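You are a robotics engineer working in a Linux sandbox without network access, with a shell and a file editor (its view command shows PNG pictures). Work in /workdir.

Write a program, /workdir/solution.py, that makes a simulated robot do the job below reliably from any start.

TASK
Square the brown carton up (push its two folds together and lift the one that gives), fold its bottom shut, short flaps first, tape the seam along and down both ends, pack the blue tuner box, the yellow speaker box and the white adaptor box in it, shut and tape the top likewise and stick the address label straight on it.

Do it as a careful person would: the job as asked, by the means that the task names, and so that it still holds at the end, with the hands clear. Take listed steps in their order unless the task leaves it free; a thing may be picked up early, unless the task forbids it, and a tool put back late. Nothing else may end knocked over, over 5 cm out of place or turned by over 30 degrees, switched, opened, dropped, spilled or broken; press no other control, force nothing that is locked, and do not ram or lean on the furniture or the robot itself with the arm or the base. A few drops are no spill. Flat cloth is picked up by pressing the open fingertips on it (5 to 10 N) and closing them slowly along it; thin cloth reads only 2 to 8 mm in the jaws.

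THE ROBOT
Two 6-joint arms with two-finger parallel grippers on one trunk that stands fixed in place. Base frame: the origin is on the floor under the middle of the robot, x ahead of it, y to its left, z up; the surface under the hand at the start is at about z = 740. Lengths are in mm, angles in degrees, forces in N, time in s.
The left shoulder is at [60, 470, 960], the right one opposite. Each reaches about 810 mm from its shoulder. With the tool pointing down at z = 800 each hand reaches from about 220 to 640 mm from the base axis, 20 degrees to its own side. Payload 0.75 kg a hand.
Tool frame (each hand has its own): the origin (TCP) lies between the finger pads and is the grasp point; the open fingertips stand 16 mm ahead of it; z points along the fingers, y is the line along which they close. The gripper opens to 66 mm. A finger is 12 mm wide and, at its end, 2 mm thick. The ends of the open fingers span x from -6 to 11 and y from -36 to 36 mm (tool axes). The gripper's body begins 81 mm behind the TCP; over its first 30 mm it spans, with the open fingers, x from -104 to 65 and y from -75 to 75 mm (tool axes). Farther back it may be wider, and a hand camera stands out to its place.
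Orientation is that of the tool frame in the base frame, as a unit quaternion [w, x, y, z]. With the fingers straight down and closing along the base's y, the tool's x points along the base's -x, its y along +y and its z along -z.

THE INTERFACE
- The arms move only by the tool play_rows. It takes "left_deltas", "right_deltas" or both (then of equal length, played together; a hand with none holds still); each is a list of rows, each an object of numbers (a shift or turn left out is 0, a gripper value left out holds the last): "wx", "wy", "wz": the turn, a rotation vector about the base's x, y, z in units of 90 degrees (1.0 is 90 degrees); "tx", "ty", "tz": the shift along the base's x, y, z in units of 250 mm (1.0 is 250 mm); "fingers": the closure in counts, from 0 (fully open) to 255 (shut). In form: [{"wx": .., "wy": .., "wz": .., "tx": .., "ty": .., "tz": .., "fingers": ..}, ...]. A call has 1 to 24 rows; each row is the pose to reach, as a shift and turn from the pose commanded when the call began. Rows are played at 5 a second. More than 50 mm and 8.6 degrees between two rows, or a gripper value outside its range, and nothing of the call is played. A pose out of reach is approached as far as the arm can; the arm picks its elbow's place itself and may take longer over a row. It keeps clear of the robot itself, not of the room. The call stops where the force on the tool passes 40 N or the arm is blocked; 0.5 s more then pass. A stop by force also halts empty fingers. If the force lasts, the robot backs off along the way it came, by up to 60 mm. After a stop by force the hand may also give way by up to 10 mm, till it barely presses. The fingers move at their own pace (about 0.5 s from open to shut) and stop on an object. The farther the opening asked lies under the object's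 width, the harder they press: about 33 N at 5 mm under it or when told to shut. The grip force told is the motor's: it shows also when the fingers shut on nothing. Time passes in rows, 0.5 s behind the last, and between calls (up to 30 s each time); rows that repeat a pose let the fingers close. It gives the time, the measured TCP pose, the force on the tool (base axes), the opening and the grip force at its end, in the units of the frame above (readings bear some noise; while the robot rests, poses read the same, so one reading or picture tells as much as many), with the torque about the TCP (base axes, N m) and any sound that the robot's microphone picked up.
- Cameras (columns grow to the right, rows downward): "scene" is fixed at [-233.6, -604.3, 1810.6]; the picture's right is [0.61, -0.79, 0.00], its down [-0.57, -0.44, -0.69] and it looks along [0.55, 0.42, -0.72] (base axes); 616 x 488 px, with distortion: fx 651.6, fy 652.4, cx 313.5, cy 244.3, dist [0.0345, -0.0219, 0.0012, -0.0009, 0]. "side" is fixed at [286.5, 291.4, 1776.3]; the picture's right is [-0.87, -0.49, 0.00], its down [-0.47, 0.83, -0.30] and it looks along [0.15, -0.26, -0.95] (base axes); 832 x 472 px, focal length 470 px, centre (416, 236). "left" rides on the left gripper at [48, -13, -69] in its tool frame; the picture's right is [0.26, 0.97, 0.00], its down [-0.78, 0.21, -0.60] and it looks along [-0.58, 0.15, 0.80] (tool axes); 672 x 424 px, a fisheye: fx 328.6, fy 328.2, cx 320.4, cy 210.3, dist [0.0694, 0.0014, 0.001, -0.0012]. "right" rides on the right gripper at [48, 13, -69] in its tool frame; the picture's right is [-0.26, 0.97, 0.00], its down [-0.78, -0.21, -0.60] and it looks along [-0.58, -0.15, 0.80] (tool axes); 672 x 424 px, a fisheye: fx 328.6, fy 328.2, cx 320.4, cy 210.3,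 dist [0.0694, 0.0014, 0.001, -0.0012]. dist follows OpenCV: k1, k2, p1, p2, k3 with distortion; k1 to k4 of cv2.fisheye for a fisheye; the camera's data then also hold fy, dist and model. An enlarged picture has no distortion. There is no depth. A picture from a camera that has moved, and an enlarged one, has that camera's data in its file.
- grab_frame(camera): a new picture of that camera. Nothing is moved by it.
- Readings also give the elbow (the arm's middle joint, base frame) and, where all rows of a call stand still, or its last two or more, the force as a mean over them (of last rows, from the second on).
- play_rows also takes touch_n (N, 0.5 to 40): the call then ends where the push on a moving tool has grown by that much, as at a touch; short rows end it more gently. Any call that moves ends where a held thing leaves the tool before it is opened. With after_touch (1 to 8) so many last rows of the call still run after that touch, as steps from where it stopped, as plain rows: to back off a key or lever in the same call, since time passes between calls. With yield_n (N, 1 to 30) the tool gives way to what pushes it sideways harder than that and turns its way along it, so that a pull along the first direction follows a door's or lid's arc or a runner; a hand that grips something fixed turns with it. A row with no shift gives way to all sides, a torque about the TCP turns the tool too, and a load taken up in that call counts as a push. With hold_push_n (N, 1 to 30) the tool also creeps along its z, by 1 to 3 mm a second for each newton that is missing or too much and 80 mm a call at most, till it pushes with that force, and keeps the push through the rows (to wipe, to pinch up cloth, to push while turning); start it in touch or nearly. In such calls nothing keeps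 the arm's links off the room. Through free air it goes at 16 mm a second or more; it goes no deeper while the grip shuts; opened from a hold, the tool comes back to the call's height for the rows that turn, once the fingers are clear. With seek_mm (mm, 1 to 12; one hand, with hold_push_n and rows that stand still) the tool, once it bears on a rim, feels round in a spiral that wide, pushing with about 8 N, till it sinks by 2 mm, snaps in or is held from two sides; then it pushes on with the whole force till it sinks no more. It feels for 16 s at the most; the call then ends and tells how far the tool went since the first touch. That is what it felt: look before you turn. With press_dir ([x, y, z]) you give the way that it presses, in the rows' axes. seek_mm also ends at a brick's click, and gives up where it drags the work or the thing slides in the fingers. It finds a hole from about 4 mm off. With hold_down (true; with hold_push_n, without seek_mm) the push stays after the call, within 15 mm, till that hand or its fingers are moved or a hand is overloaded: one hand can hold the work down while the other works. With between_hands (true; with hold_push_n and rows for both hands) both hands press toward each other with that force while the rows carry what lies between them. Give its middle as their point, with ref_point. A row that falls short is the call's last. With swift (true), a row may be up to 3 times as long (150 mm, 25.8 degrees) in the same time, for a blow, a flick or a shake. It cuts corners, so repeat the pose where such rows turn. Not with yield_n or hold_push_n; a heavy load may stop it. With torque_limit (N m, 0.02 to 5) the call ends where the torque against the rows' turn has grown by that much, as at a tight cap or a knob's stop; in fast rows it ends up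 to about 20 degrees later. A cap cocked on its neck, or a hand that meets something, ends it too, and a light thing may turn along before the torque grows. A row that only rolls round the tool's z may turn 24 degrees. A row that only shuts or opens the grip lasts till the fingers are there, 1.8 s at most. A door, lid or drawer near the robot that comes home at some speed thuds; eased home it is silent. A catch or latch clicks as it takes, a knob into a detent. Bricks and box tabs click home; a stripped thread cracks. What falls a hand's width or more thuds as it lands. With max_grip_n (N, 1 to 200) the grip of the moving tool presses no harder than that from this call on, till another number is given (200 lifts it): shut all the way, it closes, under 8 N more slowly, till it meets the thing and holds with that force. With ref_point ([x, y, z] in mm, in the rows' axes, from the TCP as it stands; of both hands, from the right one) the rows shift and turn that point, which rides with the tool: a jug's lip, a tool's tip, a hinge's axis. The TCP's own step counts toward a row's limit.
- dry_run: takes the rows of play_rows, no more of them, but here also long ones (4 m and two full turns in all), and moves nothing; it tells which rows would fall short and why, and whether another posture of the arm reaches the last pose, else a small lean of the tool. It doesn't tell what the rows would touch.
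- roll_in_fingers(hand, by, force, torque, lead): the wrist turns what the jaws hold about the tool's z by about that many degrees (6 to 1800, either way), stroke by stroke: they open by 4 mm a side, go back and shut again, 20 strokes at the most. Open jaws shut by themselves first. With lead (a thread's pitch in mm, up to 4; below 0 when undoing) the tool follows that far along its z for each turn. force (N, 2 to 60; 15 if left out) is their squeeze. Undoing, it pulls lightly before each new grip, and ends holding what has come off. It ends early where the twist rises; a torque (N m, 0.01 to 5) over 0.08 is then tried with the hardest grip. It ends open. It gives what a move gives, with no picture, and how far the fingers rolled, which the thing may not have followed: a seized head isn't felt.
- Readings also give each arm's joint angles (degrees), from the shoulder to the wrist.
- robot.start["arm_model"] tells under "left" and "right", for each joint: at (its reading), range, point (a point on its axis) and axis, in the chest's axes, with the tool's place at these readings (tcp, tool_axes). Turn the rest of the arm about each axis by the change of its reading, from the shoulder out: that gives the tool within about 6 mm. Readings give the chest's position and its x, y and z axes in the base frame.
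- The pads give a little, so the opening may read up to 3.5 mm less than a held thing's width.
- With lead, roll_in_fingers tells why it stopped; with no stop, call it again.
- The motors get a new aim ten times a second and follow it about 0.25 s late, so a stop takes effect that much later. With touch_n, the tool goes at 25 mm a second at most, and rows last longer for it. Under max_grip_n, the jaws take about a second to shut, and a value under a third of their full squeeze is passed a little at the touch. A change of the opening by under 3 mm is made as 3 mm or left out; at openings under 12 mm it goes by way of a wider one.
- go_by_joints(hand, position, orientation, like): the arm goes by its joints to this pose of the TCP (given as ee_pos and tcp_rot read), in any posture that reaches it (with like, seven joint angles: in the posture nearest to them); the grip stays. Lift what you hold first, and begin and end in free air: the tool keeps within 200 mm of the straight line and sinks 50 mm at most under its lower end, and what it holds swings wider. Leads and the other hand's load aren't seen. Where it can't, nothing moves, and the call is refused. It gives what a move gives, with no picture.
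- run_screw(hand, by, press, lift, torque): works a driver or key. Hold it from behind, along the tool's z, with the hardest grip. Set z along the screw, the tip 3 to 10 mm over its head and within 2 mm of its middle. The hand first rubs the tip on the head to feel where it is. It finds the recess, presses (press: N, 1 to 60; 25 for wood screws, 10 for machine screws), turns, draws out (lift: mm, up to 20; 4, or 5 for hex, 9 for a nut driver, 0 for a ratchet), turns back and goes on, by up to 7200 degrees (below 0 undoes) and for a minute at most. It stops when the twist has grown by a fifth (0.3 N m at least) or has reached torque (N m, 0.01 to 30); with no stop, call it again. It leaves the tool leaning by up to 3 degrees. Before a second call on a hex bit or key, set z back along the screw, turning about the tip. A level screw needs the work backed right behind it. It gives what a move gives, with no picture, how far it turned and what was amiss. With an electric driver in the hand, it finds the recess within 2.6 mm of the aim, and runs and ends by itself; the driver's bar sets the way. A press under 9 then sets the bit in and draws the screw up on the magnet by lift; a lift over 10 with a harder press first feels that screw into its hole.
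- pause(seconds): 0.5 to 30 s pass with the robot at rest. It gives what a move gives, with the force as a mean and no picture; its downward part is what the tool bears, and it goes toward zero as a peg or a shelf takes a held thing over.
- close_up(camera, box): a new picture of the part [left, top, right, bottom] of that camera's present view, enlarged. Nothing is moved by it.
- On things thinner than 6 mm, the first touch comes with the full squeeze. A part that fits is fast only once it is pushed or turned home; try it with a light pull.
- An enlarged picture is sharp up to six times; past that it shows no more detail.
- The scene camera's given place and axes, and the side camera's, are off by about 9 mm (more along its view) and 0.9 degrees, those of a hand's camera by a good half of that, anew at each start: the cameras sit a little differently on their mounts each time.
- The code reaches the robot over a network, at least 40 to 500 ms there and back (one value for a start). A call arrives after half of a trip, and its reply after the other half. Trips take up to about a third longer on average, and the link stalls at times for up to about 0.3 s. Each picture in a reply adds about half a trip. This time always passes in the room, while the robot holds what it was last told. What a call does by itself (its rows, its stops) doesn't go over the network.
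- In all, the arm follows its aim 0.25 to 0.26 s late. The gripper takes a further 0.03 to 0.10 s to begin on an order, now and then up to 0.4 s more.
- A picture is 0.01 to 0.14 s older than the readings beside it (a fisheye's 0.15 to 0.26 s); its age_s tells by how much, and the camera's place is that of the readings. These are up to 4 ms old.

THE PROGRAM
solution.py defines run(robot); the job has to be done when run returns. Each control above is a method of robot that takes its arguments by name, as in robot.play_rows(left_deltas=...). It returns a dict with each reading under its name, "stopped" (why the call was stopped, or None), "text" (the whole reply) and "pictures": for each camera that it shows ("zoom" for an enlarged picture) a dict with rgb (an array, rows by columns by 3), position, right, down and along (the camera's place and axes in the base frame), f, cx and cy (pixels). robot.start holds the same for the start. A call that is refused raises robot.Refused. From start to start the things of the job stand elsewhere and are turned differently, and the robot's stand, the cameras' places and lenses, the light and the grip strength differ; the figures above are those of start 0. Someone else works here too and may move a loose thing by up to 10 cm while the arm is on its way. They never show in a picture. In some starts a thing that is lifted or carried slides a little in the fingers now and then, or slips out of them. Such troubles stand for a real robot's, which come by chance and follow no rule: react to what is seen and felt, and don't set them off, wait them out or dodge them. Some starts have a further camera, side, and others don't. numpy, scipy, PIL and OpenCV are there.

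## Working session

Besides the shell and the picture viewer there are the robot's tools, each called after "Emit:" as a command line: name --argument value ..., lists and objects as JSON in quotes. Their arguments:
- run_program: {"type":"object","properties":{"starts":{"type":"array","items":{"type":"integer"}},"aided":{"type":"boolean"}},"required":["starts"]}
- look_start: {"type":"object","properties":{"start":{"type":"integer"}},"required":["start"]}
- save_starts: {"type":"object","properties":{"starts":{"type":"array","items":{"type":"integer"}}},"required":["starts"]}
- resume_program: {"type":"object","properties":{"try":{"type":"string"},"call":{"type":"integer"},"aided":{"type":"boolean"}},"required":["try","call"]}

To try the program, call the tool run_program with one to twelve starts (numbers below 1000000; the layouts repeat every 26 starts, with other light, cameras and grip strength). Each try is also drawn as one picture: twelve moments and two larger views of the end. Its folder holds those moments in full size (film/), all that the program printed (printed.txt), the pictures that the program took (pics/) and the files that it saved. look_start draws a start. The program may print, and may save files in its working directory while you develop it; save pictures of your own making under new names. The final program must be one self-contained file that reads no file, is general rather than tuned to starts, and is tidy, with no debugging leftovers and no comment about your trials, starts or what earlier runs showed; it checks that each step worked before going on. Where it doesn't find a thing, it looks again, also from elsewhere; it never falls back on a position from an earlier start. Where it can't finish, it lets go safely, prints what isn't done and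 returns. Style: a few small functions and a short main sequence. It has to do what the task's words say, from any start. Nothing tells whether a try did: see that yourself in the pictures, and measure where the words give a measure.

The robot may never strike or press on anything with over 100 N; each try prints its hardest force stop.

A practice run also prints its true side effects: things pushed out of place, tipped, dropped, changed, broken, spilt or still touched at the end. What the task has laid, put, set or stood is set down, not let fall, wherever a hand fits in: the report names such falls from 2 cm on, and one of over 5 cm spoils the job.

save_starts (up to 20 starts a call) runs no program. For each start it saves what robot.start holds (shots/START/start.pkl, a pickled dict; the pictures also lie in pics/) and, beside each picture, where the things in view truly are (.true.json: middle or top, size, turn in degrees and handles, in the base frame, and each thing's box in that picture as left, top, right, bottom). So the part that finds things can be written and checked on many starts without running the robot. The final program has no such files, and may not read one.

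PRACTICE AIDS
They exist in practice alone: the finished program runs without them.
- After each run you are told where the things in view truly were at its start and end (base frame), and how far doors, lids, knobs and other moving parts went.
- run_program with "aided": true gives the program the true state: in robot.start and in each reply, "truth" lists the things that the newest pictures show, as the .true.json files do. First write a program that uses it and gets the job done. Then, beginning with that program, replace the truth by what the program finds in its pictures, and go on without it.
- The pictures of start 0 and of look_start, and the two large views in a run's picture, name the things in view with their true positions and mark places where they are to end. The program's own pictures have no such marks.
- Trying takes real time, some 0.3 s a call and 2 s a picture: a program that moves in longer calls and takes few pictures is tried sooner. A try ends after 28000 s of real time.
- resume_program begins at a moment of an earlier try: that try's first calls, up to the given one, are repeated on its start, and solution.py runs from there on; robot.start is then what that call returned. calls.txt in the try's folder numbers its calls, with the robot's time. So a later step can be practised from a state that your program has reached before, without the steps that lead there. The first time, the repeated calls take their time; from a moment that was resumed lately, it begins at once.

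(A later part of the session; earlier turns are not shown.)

View /tmp/m.png

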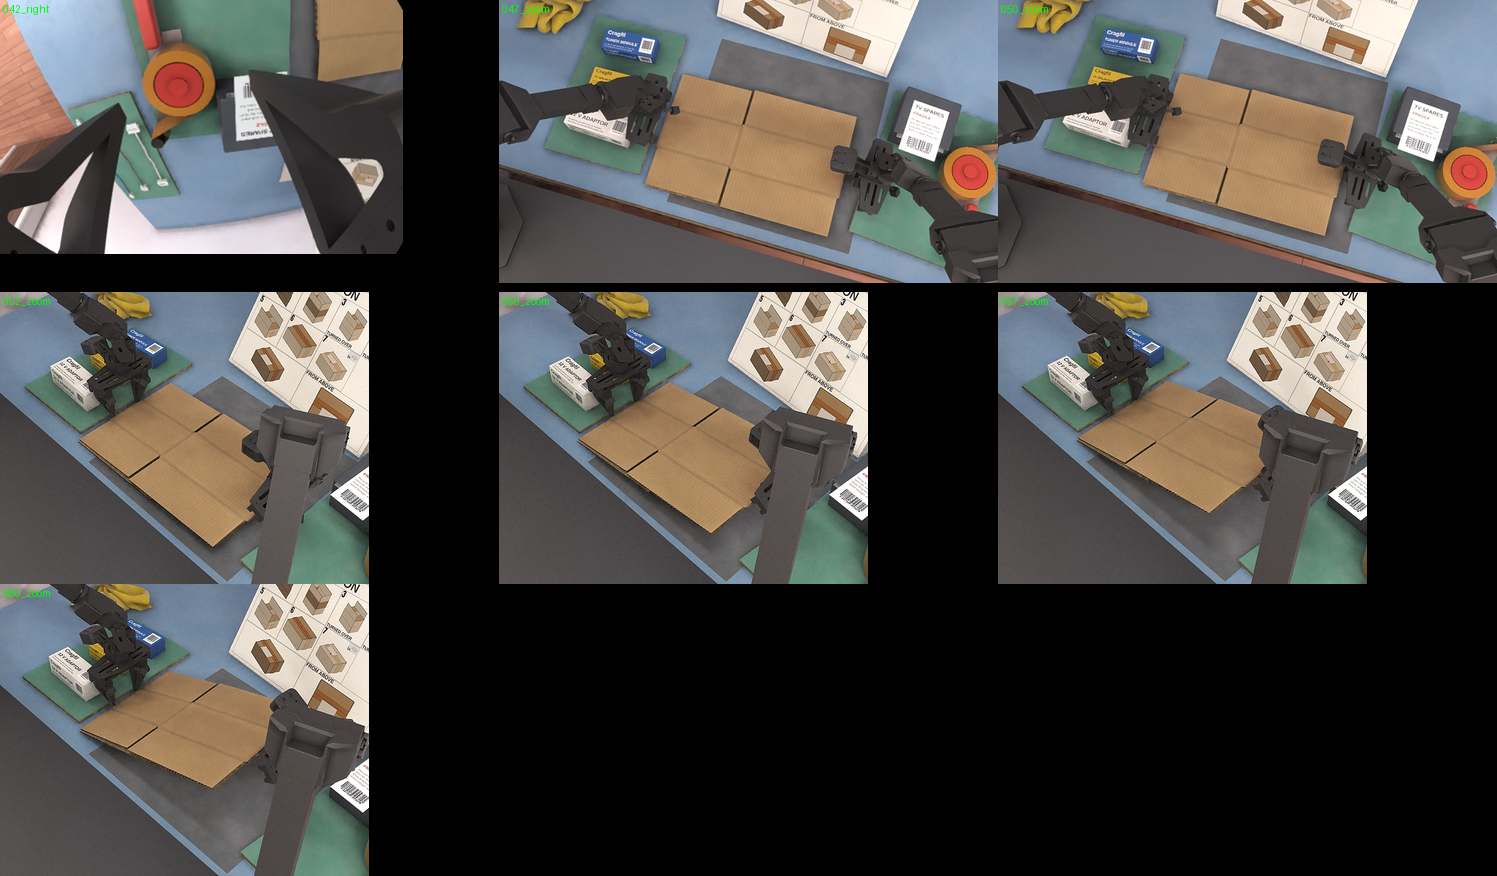

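```bash
cd /workdir; ls; ls dev; ls runs
```

```text
dev
pics
runs
shots
solution.py
start0
arm.py
bot.py
cal1.py
core.py
dbg.py
design.py
e1.py
e2.py
e3.py
e4.py
e5.py
e6.py
e7.py
fit1.py
fit2.py
kin.py
mk.sh
mont.py
pnp.py
pnp0.pkl
pnp1.pkl
pnp7.pkl
see.py
show.sh
steps.py
t1.py
v1.py
002_start0
004_start0
005_start0
006_start0
007_start1
008_start0
008_start1
008_start7
009_start7
010_start7
011_start7
```

```bash
cd /workdir/dev; cat core.py arm.py bot.py
```

```text
import numpy as np
import cv2
from scipy.spatial.transform import Rotation as Rot

np.set_printoptions(precision=1, suppress=True, linewidth=200)
X, Y, Z = np.eye(3)

def unit(v):
    v = np.asarray(v, float)
    return v / np.linalg.norm(v)

def turn(axis, deg):
    return Rot.from_rotvec(unit(axis) * np.radians(deg)).as_matrix()

def pose(p, R=np.eye(3)):
    T = np.eye(4); T[:3, :3] = R; T[:3, 3] = p
    return T

def aim(z, y=None, x=None):
    z = unit(z)
    if y is None:
        y = np.cross(z, x)
    y = unit(np.asarray(y, float) - z * np.dot(y, z))
    return np.column_stack([np.cross(y, z), y, z])

def rotvec(R):
    return np.degrees(Rot.from_matrix(R).as_rotvec())

def blend(A, B, s):
    w = Rot.from_matrix(B[:3, :3] @ A[:3, :3].T).as_rotvec()
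    return pose(A[:3, 3] + s * (B[:3, 3] - A[:3, 3]), Rot.from_rotvec(w * s).as_matrix() @ A[:3, :3])

def gap(A, B):
    return np.linalg.norm(A[:3, 3] - B[:3, 3]), np.linalg.norm(rotvec(B[:3, :3] @ A[:3, :3].T))

def quat(R):
    x, y, z, w = Rot.from_matrix(R).as_quat()
    return [float(w), float(x), float(y), float(z)]

CAM = {'left': (np.array([48., -13, -69]), unit([-0.58, 0.15, 0.80])), 'right': (np.array([48., 13, -69]), unit([-0.58, -0.15, 0.80]))}

def project(pic, P):
    """Base-frame points -> pixels."""
    P = np.atleast_2d(P) - pic['position']
    c = P @ np.column_stack([pic['right'], pic['down'], pic['along']])
    d = pic.get('dist')
    if pic.get('model') == 'fisheye':
        r = np.hypot(c[:, 0], c[:, 1]); t = np.arctan2(r, c[:, 2]); t2 = np.minimum(t, 1.5) ** 2
        uv = c[:, :2] * (t * (1 + t2 * (d[0] + t2 * (d[1] + t2 * (d[2] + t2 * d[3])))) / np.maximum(r, 1e-9))[:, None]
    else:
        uv = c[:, :2] / np.maximum(c[:, 2:], 1e-3)
        if d is not None:
            x, y = uv.T; r2 = np.minimum(x * x + y * y, 1.0); k = 1 + r2 * (d[0] + r2 * (d[1] + r2 * d[4]))
            uv = np.column_stack([x * k + 2 * d[2] * x * y + d[3] * (r2 + 2 * x * x), y * k + d[2] * (r2 + 2 * y * y) + 2 * d[3] * x * y])
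    return uv * [pic['f'], pic.get('fy', pic['f'])] + [pic['cx'], pic['cy']]

def around(pic, p, mm):
    u, v = project(pic, p)[0]; r = mm * pic['f'] / np.linalg.norm(np.array(p) - pic['position'])
    h, w = pic['rgb'].shape[:2]
    return [max(0, u - r), max(0, v - r), min(w, u + r), min(h, v + r)]

def sample(img, uv):
    uv = np.asarray(uv, np.float32); flat = uv.reshape(-1, 2); n = len(flat)
    flat = np.pad(flat, ((0, -n % 1000), (0, 0))).reshape(-1, 1000, 2)
    out = cv2.remap(img, flat[..., 0], flat[..., 1], cv2.INTER_LINEAR)
    return out.reshape(-1, *img.shape[2:])[:n].reshape(*uv.shape[:-1], *img.shape[2:])

def put(T, P):
    return np.asarray(P, float) @ T[:3, :3].T + T[:3, 3]

def flat_view(pic, T, us, vs):
    """The picture as it lies on the x-y plane of frame T."""
    U, V = np.meshgrid(us, vs, indexing='ij')
    P = put(T, np.stack([U, V, 0 * U], -1).reshape(-1, 3))
    return sample(pic['rgb'], project(pic, P)).reshape(*U.shape, 3)
from core import *

SIDE = {'left': 1, 'right': -1}
LIMITS = np.array([[-175, 175], [-104, 70], [2, 178], [-175, 175], [-105, 126], [-175, 175]], float)
FLANGE = np.array([[0., 0, 1], [0, 1, 0], [-1, 0, 0]])

def rx(a): c, s = np.cos(np.radians(a)), np.sin(np.radians(a)); return np.array([[1, 0, 0], [0, c, -s], [0, s, c]])
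def ry(a): c, s = np.cos(np.radians(a)), np.sin(np.radians(a)); return np.array([[c, 0, s], [0, 1, 0], [-s, 0, c]])
def rz(a): c, s = np.cos(np.radians(a)), np.sin(np.radians(a)); return np.array([[c, -s, 0], [s, c, 0], [0, 0, 1]])

def links(h, q):
    """Shoulder, elbow, wrist, forearm axes and tool pose at these six joint angles."""
    m = -SIDE[h]
    shoulder = np.array([60., 470 * SIDE[h], 960])
    R = rz(m * q[0]) @ ry(q[1]); elbow = shoulder + R @ [59.6, 0, 300]
    F = R @ ry(q[2] - 90); wrist = elbow + F @ [300., 0, 0]
    R = F @ rx(m * q[3]) @ ry(q[4]) @ rx(m * q[5])
    return shoulder, elbow, wrist, F, pose(wrist + R @ [199.8, 0, 0], R @ FLANGE)

def fk(h, q):
    return links(h, q)[-1]

def ik(h, T, near):
    """The joint angles for a tool pose that lie nearest to `near`; None if it is out of reach."""
    m = -SIDE[h]
    w = T[:3, 3] - 199.8 * T[:3, 2] - [60., 470 * SIDE[h], 960]
    a, r, d = np.hypot(59.6, 300), np.hypot(w[0], w[1]), np.linalg.norm(w)
    if d > a + 299.9 or d < 20: return None
    lean = np.degrees(np.arctan2(59.6, 300))
    q0 = np.degrees(np.arctan2(w[1], w[0]))
    q1 = np.degrees(np.arctan2(r, w[2]) - np.arccos((a * a + d * d - 300 ** 2) / (2 * a * d))) - lean
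    q2 = np.degrees(np.arccos((d * d - a * a - 300 ** 2) / (600 * a))) + lean
    W = (rz(q0) @ ry(q1 + q2 - 90)).T @ T[:3, :3] @ FLANGE.T
    best = None
    for s in (1, -1):
        q = np.array([m * q0, q1, q2, m * np.degrees(np.arctan2(s * W[1, 0], -s * W[2, 0])),
                      s * np.degrees(np.arccos(np.clip(W[0, 0], -1, 1))), m * np.degrees(np.arctan2(s * W[0, 1], s * W[0, 2]))])
        q[[3, 5]] += 360 * np.round((np.asarray(near)[[3, 5]] - q[[3, 5]]) / 360)
        if best is None or np.abs(q - near).sum() < np.abs(best - near).sum(): best = q
    return best

def six(r, h):
    return np.delete(np.array(r[h + '_joint angles'], float), 2)

def jacobian(h, q):
    """Tool shift (mm) and turn (degrees) per degree of each joint."""
    T = fk(h, q); cols = []
    for d in np.eye(6) * 0.01:
        U = fk(h, q + d)
        cols.append(np.r_[U[:3, 3] - T[:3, 3], rotvec(U[:3, :3] @ T[:3, :3].T)] / 0.01)
    return np.array(cols).T

def torques(r, h):
    J = jacobian(h, six(r, h))
    return J[:3].T @ r[h + '_force'] * (0.18 / np.pi) + J[3:].T @ r[h + '_ft_torque']
from see import *

STICK = np.array([0.12, 0.85, 0.35, 0.12, 0.13, 0.13])

def sag(h, q):
    """How far the arm's own weight turns each joint off its command."""
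    shoulder, elbow, wrist, F, T = links(h, q)
    out = rz(-SIDE[h] * q[0])[:, 0]; hand = T[:3, 3] - wrist
    bend = F @ rx(-SIDE[h] * q[3])[:, 1]
    down = np.cross(hand, -Z)
    return np.array([0, (2.0 * (elbow - shoulder) + 1.0 * (wrist - shoulder) + 1.0 * (T[:3, 3] - shoulder)) @ out,
                     (1.6 * (wrist - elbow) + 0.4 * (T[:3, 3] - elbow)) @ out,
                     -SIDE[h] * 2.3 * down @ F[:, 0], 0.85 * down @ bend, 0]) / 1000

class Bot:
    def __init__(self, robot):
        self.robot, self.last = robot, robot.start
        self.q = {h: six(self.last, h) for h in SIDE}
        self.bias = {h: np.zeros(16) for h in SIDE}
        self.mount = {h: np.linalg.inv(fk(h, self.q[h])) @ cam_pose(robot.start['pictures'][h]) for h in SIDE if h in robot.start['pictures']}
        self.drag = {h: np.zeros(6) for h in SIDE}
        self.cmd = {h: self.command(h, self.q[h], self.drag[h]) for h in SIDE}
        self.log = open('log.txt', 'w'); self.calls = 0; self.truth = {t['name']: t for t in robot.start.get('truth', [])}

    def say(self, *a):
        print(*a, file=self.log, flush=True)

    def command(self, h, q, drag):
        return fk(h, q - self.error(h, q) - sag(h, q) + STICK * drag)

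    def error(self, h, q, bias=None):
        """True joint angles less the read ones."""
        x = self.bias[h] if bias is None else bias
        return x[:6] + np.r_[0, x[12:16] * sag(h, q)[1:5], 0]

    def joints(self, h):
        q = six(self.last, h)
        return q + self.error(h, q)

    def look(self, h):
        """A picture from this hand, with the camera's true place and a mask of what the robot doesn't hide."""
        view = placed(self.shot(h), self.at(h) @ self.mount[h] @ nudge(self.bias[h][6:12]))
        other = 'left' if h == 'right' else 'right'; rough = not self.bias[h].any()
        hidden = paint(view, np.concatenate([fingers(self.at(h), self.last[h + '_finger_gap'], 6 if rough else 2),
                                             arm_blocks(other, self.joints(other), self.last[other + '_finger_gap'], 25 if rough else 5)]))
        hidden[[0, 1, -2, -1]] = hidden[:, [0, 1, -2, -1]] = 1
        smooth = cv2.GaussianBlur(view['rgb'].astype(np.float32), (0, 0), 0.7)
        return dict(view, smooth=smooth, chroma=chroma(smooth), clear=(1 - hidden).astype(np.float32), hand=h, read=six(self.last, h))

    def at(self, h):
        return fk(h, self.joints(h))

    def want(self, h):
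        return fk(h, self.q[h])

    def report(self, hands):
        r = self.last
        for h in hands:
            A, W = self.at(h), self.want(h)
            self.say('  #%d t=%.0f' % (self.calls, r['time']), h[0], A[:3, 3].round(), 'err', A[:3, 3] - W[:3, 3], rotvec(A[:3, :3] @ W[:3, :3].T), 'F', np.round(r[h + '_force']), 'gap', r[h + '_finger_gap'], 'q', self.joints(h).round(), (r['stopped'] or '')[:90], [l for l in r['text'].split('\n') if 'sound' in l or 'hear' in l] or '')

    def play(self, paths, fingers={}, free=False, **kw):
        """paths: hand -> joint angles, row by row."""
        n = len(next(iter(paths.values())))
        for i in range(0, n, 24):
            args, plan = {}, {}
            for h, path in paths.items():
                q, drag, C, rows, plan[h] = self.q[h], self.drag[h], self.cmd[h], [], []
                prev = C
                for nxt in path[i:i + 24]:
                    drag = np.clip(drag + (nxt - q) / 0.15, -1, 1); q = nxt
                    T = self.command(h, q, drag)
                    d, a = gap(prev, T)
                    prev = T = blend(prev, T, min(1, 49.5 / max(d, 1), 8.5 / max(a, 1)))
                    row = dict(zip(('tx', 'ty', 'tz', 'wx', 'wy', 'wz'), map(float, np.r_[(T[:3, 3] - C[:3, 3]) / 250, rotvec(T[:3, :3] @ C[:3, :3].T) / 90])))
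                    if fingers.get(h) is not None: row['fingers'] = int(fingers[h])
                    rows.append(row); plan[h].append((q, drag, T))
                args[h + '_deltas'] = rows
            self.last = self.robot.play_rows(**args, **kw); self.calls += 1
            for h in paths:
                self.q[h], self.drag[h], self.cmd[h] = plan[h][-1]
            self.report(paths)
            if self.last['stopped']:
                for h in paths:
                    self.q[h] = self.joints(h); self.cmd[h] = fk(h, six(self.last, h))
                return False
        if free:
            for h in paths:
                A, W, C = fk(h, six(self.last, h)), fk(h, self.q[h] - self.error(h, self.q[h])), self.cmd[h]
                self.cmd[h] = pose(C[:3, 3] + free * (A[:3, 3] - W[:3, 3]), turn(rotvec(A[:3, :3] @ W[:3, :3].T) + 1e-9, free * gap(A, W)[1]) @ C[:3, :3])
        return True

    def move(self, left=None, right=None, mm=36, deg=6.5, lf=None, rf=None, **kw):
        """Each goal is a pose (straight line) or six joint angles (line in joint space), or a list of such."""
        goals = {h: (g if isinstance(g, list) else [g]) for h, g in (('left', left), ('right', right)) if g is not None}
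        paths = {h: [self.q[h]] for h in goals}
        for k in range(max(map(len, goals.values()))):
            nxt = {h: g[min(k, len(g) - 1)] for h, g in goals.items()}
            def leg(h, n):
                q, g = paths[h][-1], nxt[h]
                if g.ndim == 1: return [q + (g - q) * (i + 1) / n for i in range(n)]
                A, out = fk(h, q), []
                for i in range(n):
                    q = ik(h, blend(A, g, (i + 1) / n), q)
                    if q is None or (q < LIMITS[:, 0]).any() or (q > LIMITS[:, 1]).any(): raise ValueError('%s out of reach %s %s' % (h, g[:3, 3], q))
                    out.append(q)
                return out
            n = 1
            for h in goals:
                Ts = [fk(h, q) for q in [paths[h][-1]] + leg(h, 8)]
                n = max(n, *(int(np.ceil(8 * max(d / mm, a / deg))) for d, a in map(gap, Ts, Ts[1:])))
            for h in goals: paths[h] += leg(h, n)
        return self.play({h: p[1:] for h, p in paths.items()}, {'left': lf, 'right': rf}, **kw)

    def shot(self, cam, box=None):
        r = self.robot.grab_frame(camera=cam) if box is None else self.robot.close_up(camera=cam, box=[int(b) for b in box])
        self.calls += 1
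        self.truth = {t['name']: t for t in r.get('truth', [])}
        return next(iter(r['pictures'].values()))
```

```bash
cd /workdir/dev; cat see.py steps.py dbg.py e7.py mk.sh show.sh
```

```text
from arm import *
from scipy.optimize import least_squares

TABLE = 740.0
CUBE = np.array([[x, y, z] for x in (-1, 1) for y in (-1, 1) for z in (-1, 1)], float)
EDGES = [(i, i | b) for i in range(8) for b in (1, 2, 4) if not i & b]
FLAP = 86.5

def block(centre, size, R=np.eye(3)):
    return (CUBE * np.asarray(size) / 2) @ R.T + centre

def carton(wall=90.0, bottom=(0, 0, 0, 0), top=(0, 0, 0, 0)):
    """Corners of the twelve panels. x runs from bottom to top, y along the seam, z from front to back wall.
    Flap angles are given front, left, back, right."""
    lean = 170 * np.array([0, -np.cos(np.radians(wall)), np.sin(np.radians(wall))])
    ring = [np.array([0, -120., -85]), np.array([0, 120., -85])]
    ring += [ring[1] + lean, ring[0] + lean]
    out = []
    for i in range(4):
        a, b = ring[i], ring[(i + 1) % 4]
        along = unit(b - a); inward = np.cross(X, along)
        mid, width, half = (a + b) / 2 - 2 * inward, np.linalg.norm(b - a), (50.7, 46.7)[i % 2]
        out.append(block(mid, [2 * half, width, 4], np.column_stack([X, along, inward])))
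        for end, angle in ((-1, bottom[i]), (1, top[i])):
            d = end * X * np.cos(np.radians(angle)) + inward * np.sin(np.radians(angle))
            out.append(block(mid + end * half * X + d * FLAP / 2, [FLAP, width - 6, 4], np.column_stack([d, along, np.cross(d, along)])))
    return np.array(out)

def cam_pose(pic):
    u, _, v = np.linalg.svd(np.column_stack([pic['right'], pic['down'], pic['along']]))
    return pose(pic['position'], u @ v)

def placed(pic, T):
    return dict(pic, position=T[:3, 3], right=T[:3, 0], down=T[:3, 1], along=T[:3, 2])

def nudge(x):
    return pose(x[:3], Rot.from_rotvec(np.radians(x[3:6])).as_matrix())

def chroma(rgb):
    l = np.log(rgb.astype(np.float32) + 8)
    return np.stack([l[..., 0] - l[..., 1], l[..., 1] - l[..., 2]], -1)

def paint(pic, solids, scale=1):
    """Mask of these blocks in the picture."""
    mask = np.zeros(np.multiply(pic['rgb'].shape[:2], scale), np.uint8)
    s = np.linspace(0, 1, 7)[:-1, None]
    for c in solids:
        for face in ((0, 1, 3, 2), (4, 5, 7, 6), (0, 1, 5, 4), (2, 3, 7, 6), (0, 2, 6, 4), (1, 3, 7, 5)):
            P = np.vstack([c[a] + (c[b] - c[a]) * s for a, b in zip(face, face[1:] + face[:1])])
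            cv2.fillPoly(mask, [np.round(np.clip((project(pic, P) + 0.5) * scale - 0.5, -3e4, 3e4) * 8).astype(np.int32)], 1, shift=3)
    return mask

def outline(pic, solids, step=8):
    """Points on the blocks' common outline: weights over their corners, pixels and outward normals."""
    corners = solids.reshape(-1, 3); rows = []
    for k in range(len(solids)):
        for i, j in EDGES:
            i, j = 8 * k + i, 8 * k + j; n = int(np.linalg.norm(corners[i] - corners[j]) / step)
            rows += [(i, j, (m + 0.5) / n) for m in range(n)]
    i, j, s = map(np.array, zip(*rows))
    W = np.zeros((len(s), len(corners))); W[np.arange(len(s)), i] = 1 - s; W[np.arange(len(s)), j] = s
    P = W @ corners; p = project(pic, P)
    t = project(pic, P + 0.01 * (corners[j] - corners[i])) - p
    n = np.c_[-t[:, 1], t[:, 0]] / (np.linalg.norm(t, axis=1)[:, None] + 1e-9)
    mask = paint(pic, solids, 3).astype(np.float32)
    inside = lambda d: sample(mask, (p + d * n + 0.5) * 3 - 0.5)
    n *= np.where(inside(2) > inside(-2), -1, 1)[:, None]
    keep = (inside(0.7) < 0.3) & (inside(3) < 0.1) & (inside(-1.5) > 0.9)
    return W[keep], p[keep], n[keep]

def fingers(T, gap=66.0, margin=0.0):
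    """The two fingers as blocks."""
    out = []
    for s in (1, -1):
        y = gap / 2
        c = [[x, s * b, z] for xs, z, ys in (((-30, 27), -50, (y + 4, y + 25)), ((-6, 8), 17, (y, y + 3))) for x in xs for b in ys]
        c = np.array(c, float); c += margin * np.sign(c - np.repeat([c[:4].mean(0), c[4:].mean(0)], 4, 0)) + margin * np.outer([0] * 4 + [1] * 4, Z)
        out.append(put(T, c))
    return np.array(out)


def hand_blocks(T, gap=66.0, margin=0.0):
    parts = [((0, 0, -85), (44, 152, 30)), ((0, 0, -120), (50, 44, 40)), ((-82, 0, -118), (56, 44, 54)), ((-40, 0, -125), (40, 30, 24)),
             ((44, 0, -76), (42, 46, 20)), ((0, 0, -185), (62, 76, 90))]
    return np.concatenate([fingers(T, gap, margin), [put(T, block(c, np.add(s, 2 * margin))) for c, s in parts]])

def arm_blocks(h, q, gap=66.0, margin=0.0):
    shoulder, elbow, wrist, F, T = links(h, q)
    upper = rz(-SIDE[h] * q[0]) @ ry(q[1])
    return np.concatenate([hand_blocks(T, gap, margin), [block((elbow + wrist) / 2, np.add([340, 80, 80], 2 * margin), F),
                           block(shoulder + upper @ [25, 0, 150], np.add([100, 90, 360], 2 * margin), upper)]])

def likeness(view, colour, spread=(0.12, 0.2)):
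    return np.exp(-(((view['chroma'] - colour) / spread) ** 2).sum(-1)).astype(np.float32)

def main_colour(view, mask, colour, spread=(0.12, 0.2)):
    """The commonest colour near the expected one within the mask."""
    c = view['chroma'][(mask > 0) & (view['clear'] > 0)]
    for k in (1.3, 0.8, 0.5):
        near = c[(np.abs(c - colour) < k * np.array(spread)).all(1)]
        if len(near) < 30: break
        colour = np.median(near, 0)
    return colour

def edge_hits(view, solids, like, reach, step=8):
    """Where the blocks' outline really lies: corner weights, pixels and normals of the edges found within reach."""
    W, p, n = outline(view, solids, step)
    s = np.arange(-reach - 3, reach + 3.01, 0.5); uv = p[:, None] + n[:, None] * s[:, None]
    a, clear, rgb = sample(like, uv), sample(view['clear'], uv), sample(view['smooth'], uv)
    r = np.linalg.norm(rgb[:, 8:-4] - rgb[:, 4:-8], axis=-1) * np.clip(a[:, :-12] - a[:, 12:], 0, 1) * clear[:, :-12] * clear[:, 12:]
    k = r.argmax(1); good = (r.max(1) > 6) & (k > 0) & (k < r.shape[1] - 1)
    i, k = np.nonzero(good)[0], k[good]
    fine = (r[i, k - 1] - r[i, k + 1]) / (2 * (r[i, k - 1] - 2 * r[i, k] + r[i, k + 1]) - 1e-9)
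    return W[i], p[i] + n[i] * (s[6:-6][k] + 0.5 * fine)[:, None], n[i], int((sample(view['clear'], p) > 0.99).sum())

def misses(view, solids, hits):
    W, target, normal, _ = hits
    return ((project(view, W @ solids.reshape(-1, 3)) - target) * normal).sum(1)

def fit(views, likes, model, sigma, reaches, step=8, start=None):
    """Adjusts x, from zero and within about sigma, till the outlines of model(x) = [(view, blocks), ...] lie on the edges seen.
    Gives x and, for each view, the share of the outline that was found."""
    x = np.zeros(len(sigma)) if start is None else start
    for reach in reaches:
        hits = [edge_hits(v, s, like, reach, step) for (v, s), like in zip(model(x), likes)]
        scale = max(0.7, reach / 5)
        def cost(x):
            r = np.concatenate([misses(v, s, h) for (v, s), h in zip(model(x), hits)]) / scale
            return np.r_[np.sign(r) * np.sqrt(np.log1p(r * r)) * 0.5, x / sigma]
        x = least_squares(cost, x, x_scale=sigma, max_nfev=12).x
    return x, [(np.abs(misses(v, s, h)) < 1.5).sum() / max(h[3], 20) for (v, s), h in zip(model(x), hits)]

def search(view, like, frame, size, span, turns, cell=3.0):
    """The best place for a rectangle of this colour on the frame's x-y plane, and the share of it that matches."""
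    half = np.hypot(*size) / 2 + span; us = np.arange(-half, half, cell)
    U, V = np.meshgrid(us, us, indexing='ij'); best = (-np.inf, None)
    for a in turns:
        F = frame @ pose([0, 0, 0], rz(a))
        uv = project(view, put(F, np.stack([U, V, 0 * U], -1).reshape(-1, 3)))
        score = ((sample(like, uv) - 0.4) * sample(view['clear'], uv)).reshape(U.shape)
        r = cv2.boxFilter(score, -1, (round(size[1] / cell) | 1, round(size[0] / cell) | 1), borderType=cv2.BORDER_CONSTANT)
        r[np.hypot(U, V) > span] = -1
        i, j = np.unravel_index(r.argmax(), r.shape)
        if r[i, j] > best[0]: best = (r[i, j], F @ pose([us[i], us[j], 0]))
    return best[1], best[0] / 0.6
from bot import *

BROWN = np.array([0.22, 0.38])
PARK = np.array([0, -20, 105, 0, 80, 0.])
SURVEY = np.array([[19, -32, 123, 27, 80, -6], [94, -26, 145, -70, 57, -26], [74, -7, 128, -27, 32, 87],
                   [45, 7, 95, 16, 66, 8], [1, 42, 77, 73, 98, 67], [-1, 3, 143, 85, 66, -20]], float)
BIAS = np.r_[1.5, 1.5, 1.5, 3, 3, 3, 4, 4, 4, 0.4, 0.4, 0.4, 0.7, 0.7, 0.7, 0.7]
FLAT_TOP = pose([0, -85, -77])

def level(p, yaw=0.0):
    return pose(p, rz(yaw))

def yaw_of(T):
    return np.degrees(np.arctan2(T[1, 0], T[0, 0]))

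def solve_bias(b, views):
    """Both arms' joint offsets and camera mounts, and the flat carton's place, from several views of it."""
    flat = carton(2.0); likes, cams = [], []
    area = level([430, -20, TABLE + 12])
    for v in views:
        colour = main_colour(v, paint(v, [put(area, block([0, 0, 0], [240, 380, 1]))]), BROWN)
        likes.append(likeness(v, colour))
    spots = [search(v, like, area, (272, 410), 200, np.arange(-24, 25, 3), 5.0)[0] for v, like in zip(views, likes)]
    area = level(np.median([s[:3, 3] for s in spots], 0), np.median([yaw_of(s) for s in spots]))
    C = area @ np.linalg.inv(FLAT_TOP); hits = []
    for v, like in zip(views, likes):
        T = area @ np.linalg.inv(search(v, like, area, (272, 410), 70, np.arange(-8, 9, 2))[0]) @ cam_pose(v)
        x, _ = fit([v], [like], lambda x: [(placed(v, T @ nudge(x)), put(C, flat))], np.array([30, 30, 30, 4, 4, 4.]), (18, 12, 7, 4))
        hits.append(edge_hits(placed(v, T @ nudge(x)), put(C, flat), like, 3))
    def model(x):
        bias = {'left': x[:16], 'right': x[16:32]}; solids = put(C @ level([x[32], x[33], 0], x[34]), flat)
        return [(placed(v, fk(v['hand'], v['read'] + b.error(v['hand'], v['read'], bias[v['hand']])) @ b.mount[v['hand']] @ nudge(bias[v['hand']][6:12])), solids) for v in views]
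    sigma = np.r_[BIAS, BIAS, 30, 30, 5]
    x = least_squares(lambda x: np.concatenate([misses(v, s, h) / 3 for (v, s), h in zip(model(x), hits)] + [x / sigma]), np.zeros(35), x_scale=sigma, loss='soft_l1', max_nfev=12).x
    x, found = fit(views, likes, model, sigma, (6, 3), start=x)
    return {'left': x[:16], 'right': x[16:32]}, C @ level([x[32], x[33], 0], x[34]), found

def calibrate(b):
    views = []
    for q in SURVEY:
        b.move(left=q, right=q, free=0.7)
        b.move(left=q, right=q)
        views += [b.look(h) for h in SIDE]
    bias, C, found = solve_bias(b, views)
    b.say('found', np.round(found, 2), 'C', C[:3, 3], yaw_of(C), '\n', bias)
    for h in SIDE:
        b.bias[h] = bias[h]; b.q[h] = b.q[h] + b.error(h, b.q[h])
    return C, views

def truth_line(b):
    t = b.truth; s = []
    c = t.get('brown carton')
    if c: s.append('C %s yaw %s tilt %s' % (c['centre'], c['yaw'], c['tilt']))
    for n, v in t.items():
        if 'now' in v: s.append('%s=%.1f' % (''.join(w[0] for w in n.split()[2:]), v['now']))
    b.say("   TRUTH", ' '.join(s))

def peek(b, cam='scene', p=None, mm=260):
    pic = b.robot.start['pictures'].get(cam)
    if p is None: b.shot(cam)
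    else: b.shot(cam, around(pic, p, mm))
    truth_line(b)

def tool(tip, z, y=None, x=None, ahead=17):
    R = aim(z, y, x)
    return pose(np.asarray(tip, float) - ahead * R[:, 2], R)

import pickle, os, traceback
def keep(b, name, **extra):
    """State for resume_program."""
    b.say('KEEP', name, 'call', b.calls)
    pickle.dump(({k: getattr(b, k) for k in ('q', 'drag', 'cmd', 'bias', 'mount', 'calls', 'truth')}, extra, {k: v for k, v in b.last.items() if k != 'pictures'}), open(name + '.pkl', 'wb'))

def restore(b, path):
    state, extra, b.last = pickle.load(open(path, 'rb'))
    for k, v in state.items(): setattr(b, k, v)
    return extra

def slim(v):
    return {k: x for k, x in v.items() if k not in ('smooth', 'chroma', 'clear')}

SCENE = {}
def cams(run='009_start7'):
    import json
    for c in ('scene', 'side'):
        d = json.load(open(f'/workdir/runs/{run}/pics/000_{c}.json'))
        d = {k: (np.array(v) if isinstance(v, list) else v) for k, v in d.items()}
        d['rgb'] = cv2.imread(f'/workdir/runs/{run}/pics/000_{c}.png'); SCENE[c] = d

def peek(b, cam='scene', p=None, mm=260):
    if p is None: b.shot(cam)
    else: b.shot(cam, around(SCENE.get(cam) or b.robot.start['pictures'][cam], p, mm))
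    truth_line(b)
cosd = lambda a: np.cos(np.radians(a))
sind = lambda a: np.sin(np.radians(a))
def run(robot):
    b = Bot(robot); C = restore(b, '/workdir/runs/009_start7/cal.pkl')['C']; cams()
    G = C @ pose([0, 0, -89]); R = C[:3, :3]
    P = lambda *p: put(G, p); V = lambda *v: R @ np.array(v, float)
    b.move(right=tool(P(-20, -320, 40), V(0.8, 0.3, -0.6), x=V(0, 0, 1)), rf=0, free=1)
    v = b.look('right'); b.shot('right', around(v, P(50, -290, 8), 30)); b.shot('right', around(v, P(-50, -290, 8), 30))
    b.move(right=tool(P(-20, -320, 140), V(0.8, 0.3, -0.6), x=V(0, 0, 1)))
    L = lambda y, z, a=30: tool(P(0, y, z), V(0.3, -sind(a), -cosd(a)), x=V(0, 1, -1))
    Rr = lambda y, z, a=20: tool(P(0, y, z), V(0, sind(a), -cosd(a)), x=V(0, -1, -1))
    for a, zl, zr in ((35, 0, 0), (5, 0, 0), (35, 0, 6)):
        b.move(left=L(132, 70), right=Rr(-310, 70, a), lf=255, rf=255, free=1)
        b.move(left=L(132, 15), right=Rr(-310, 15, a), mm=15, free=1)
        b.move(left=L(132, zl - 2), right=Rr(-310, zr - 2, a), mm=5)
        for k in (12, 22, 30):
            if not b.move(left=L(120 - k, zl), right=Rr(-290 + k, zr, a), mm=4): break
            peek(b, 'side', P(0, -80, 50), 300)
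        b.move(left=L(132, 8), right=Rr(-310, 8, a), mm=8)
#!/bin/bash
# usage: mk.sh exp.py  -> concatenates the library files and the experiment into solution.py
cd /workdir/dev; cat "$@" | grep -v '^from \(core\|kin\|bot\|arm\|see\|steps\) import' > ../solution.py
#!/bin/bash
cd /workdir; r=$(ls runs | tail -1); echo $r; cut -c1-${1:-170} runs/$r/log.txt | tail -${2:-60}; tail -5 runs/$r/printed.txt
```

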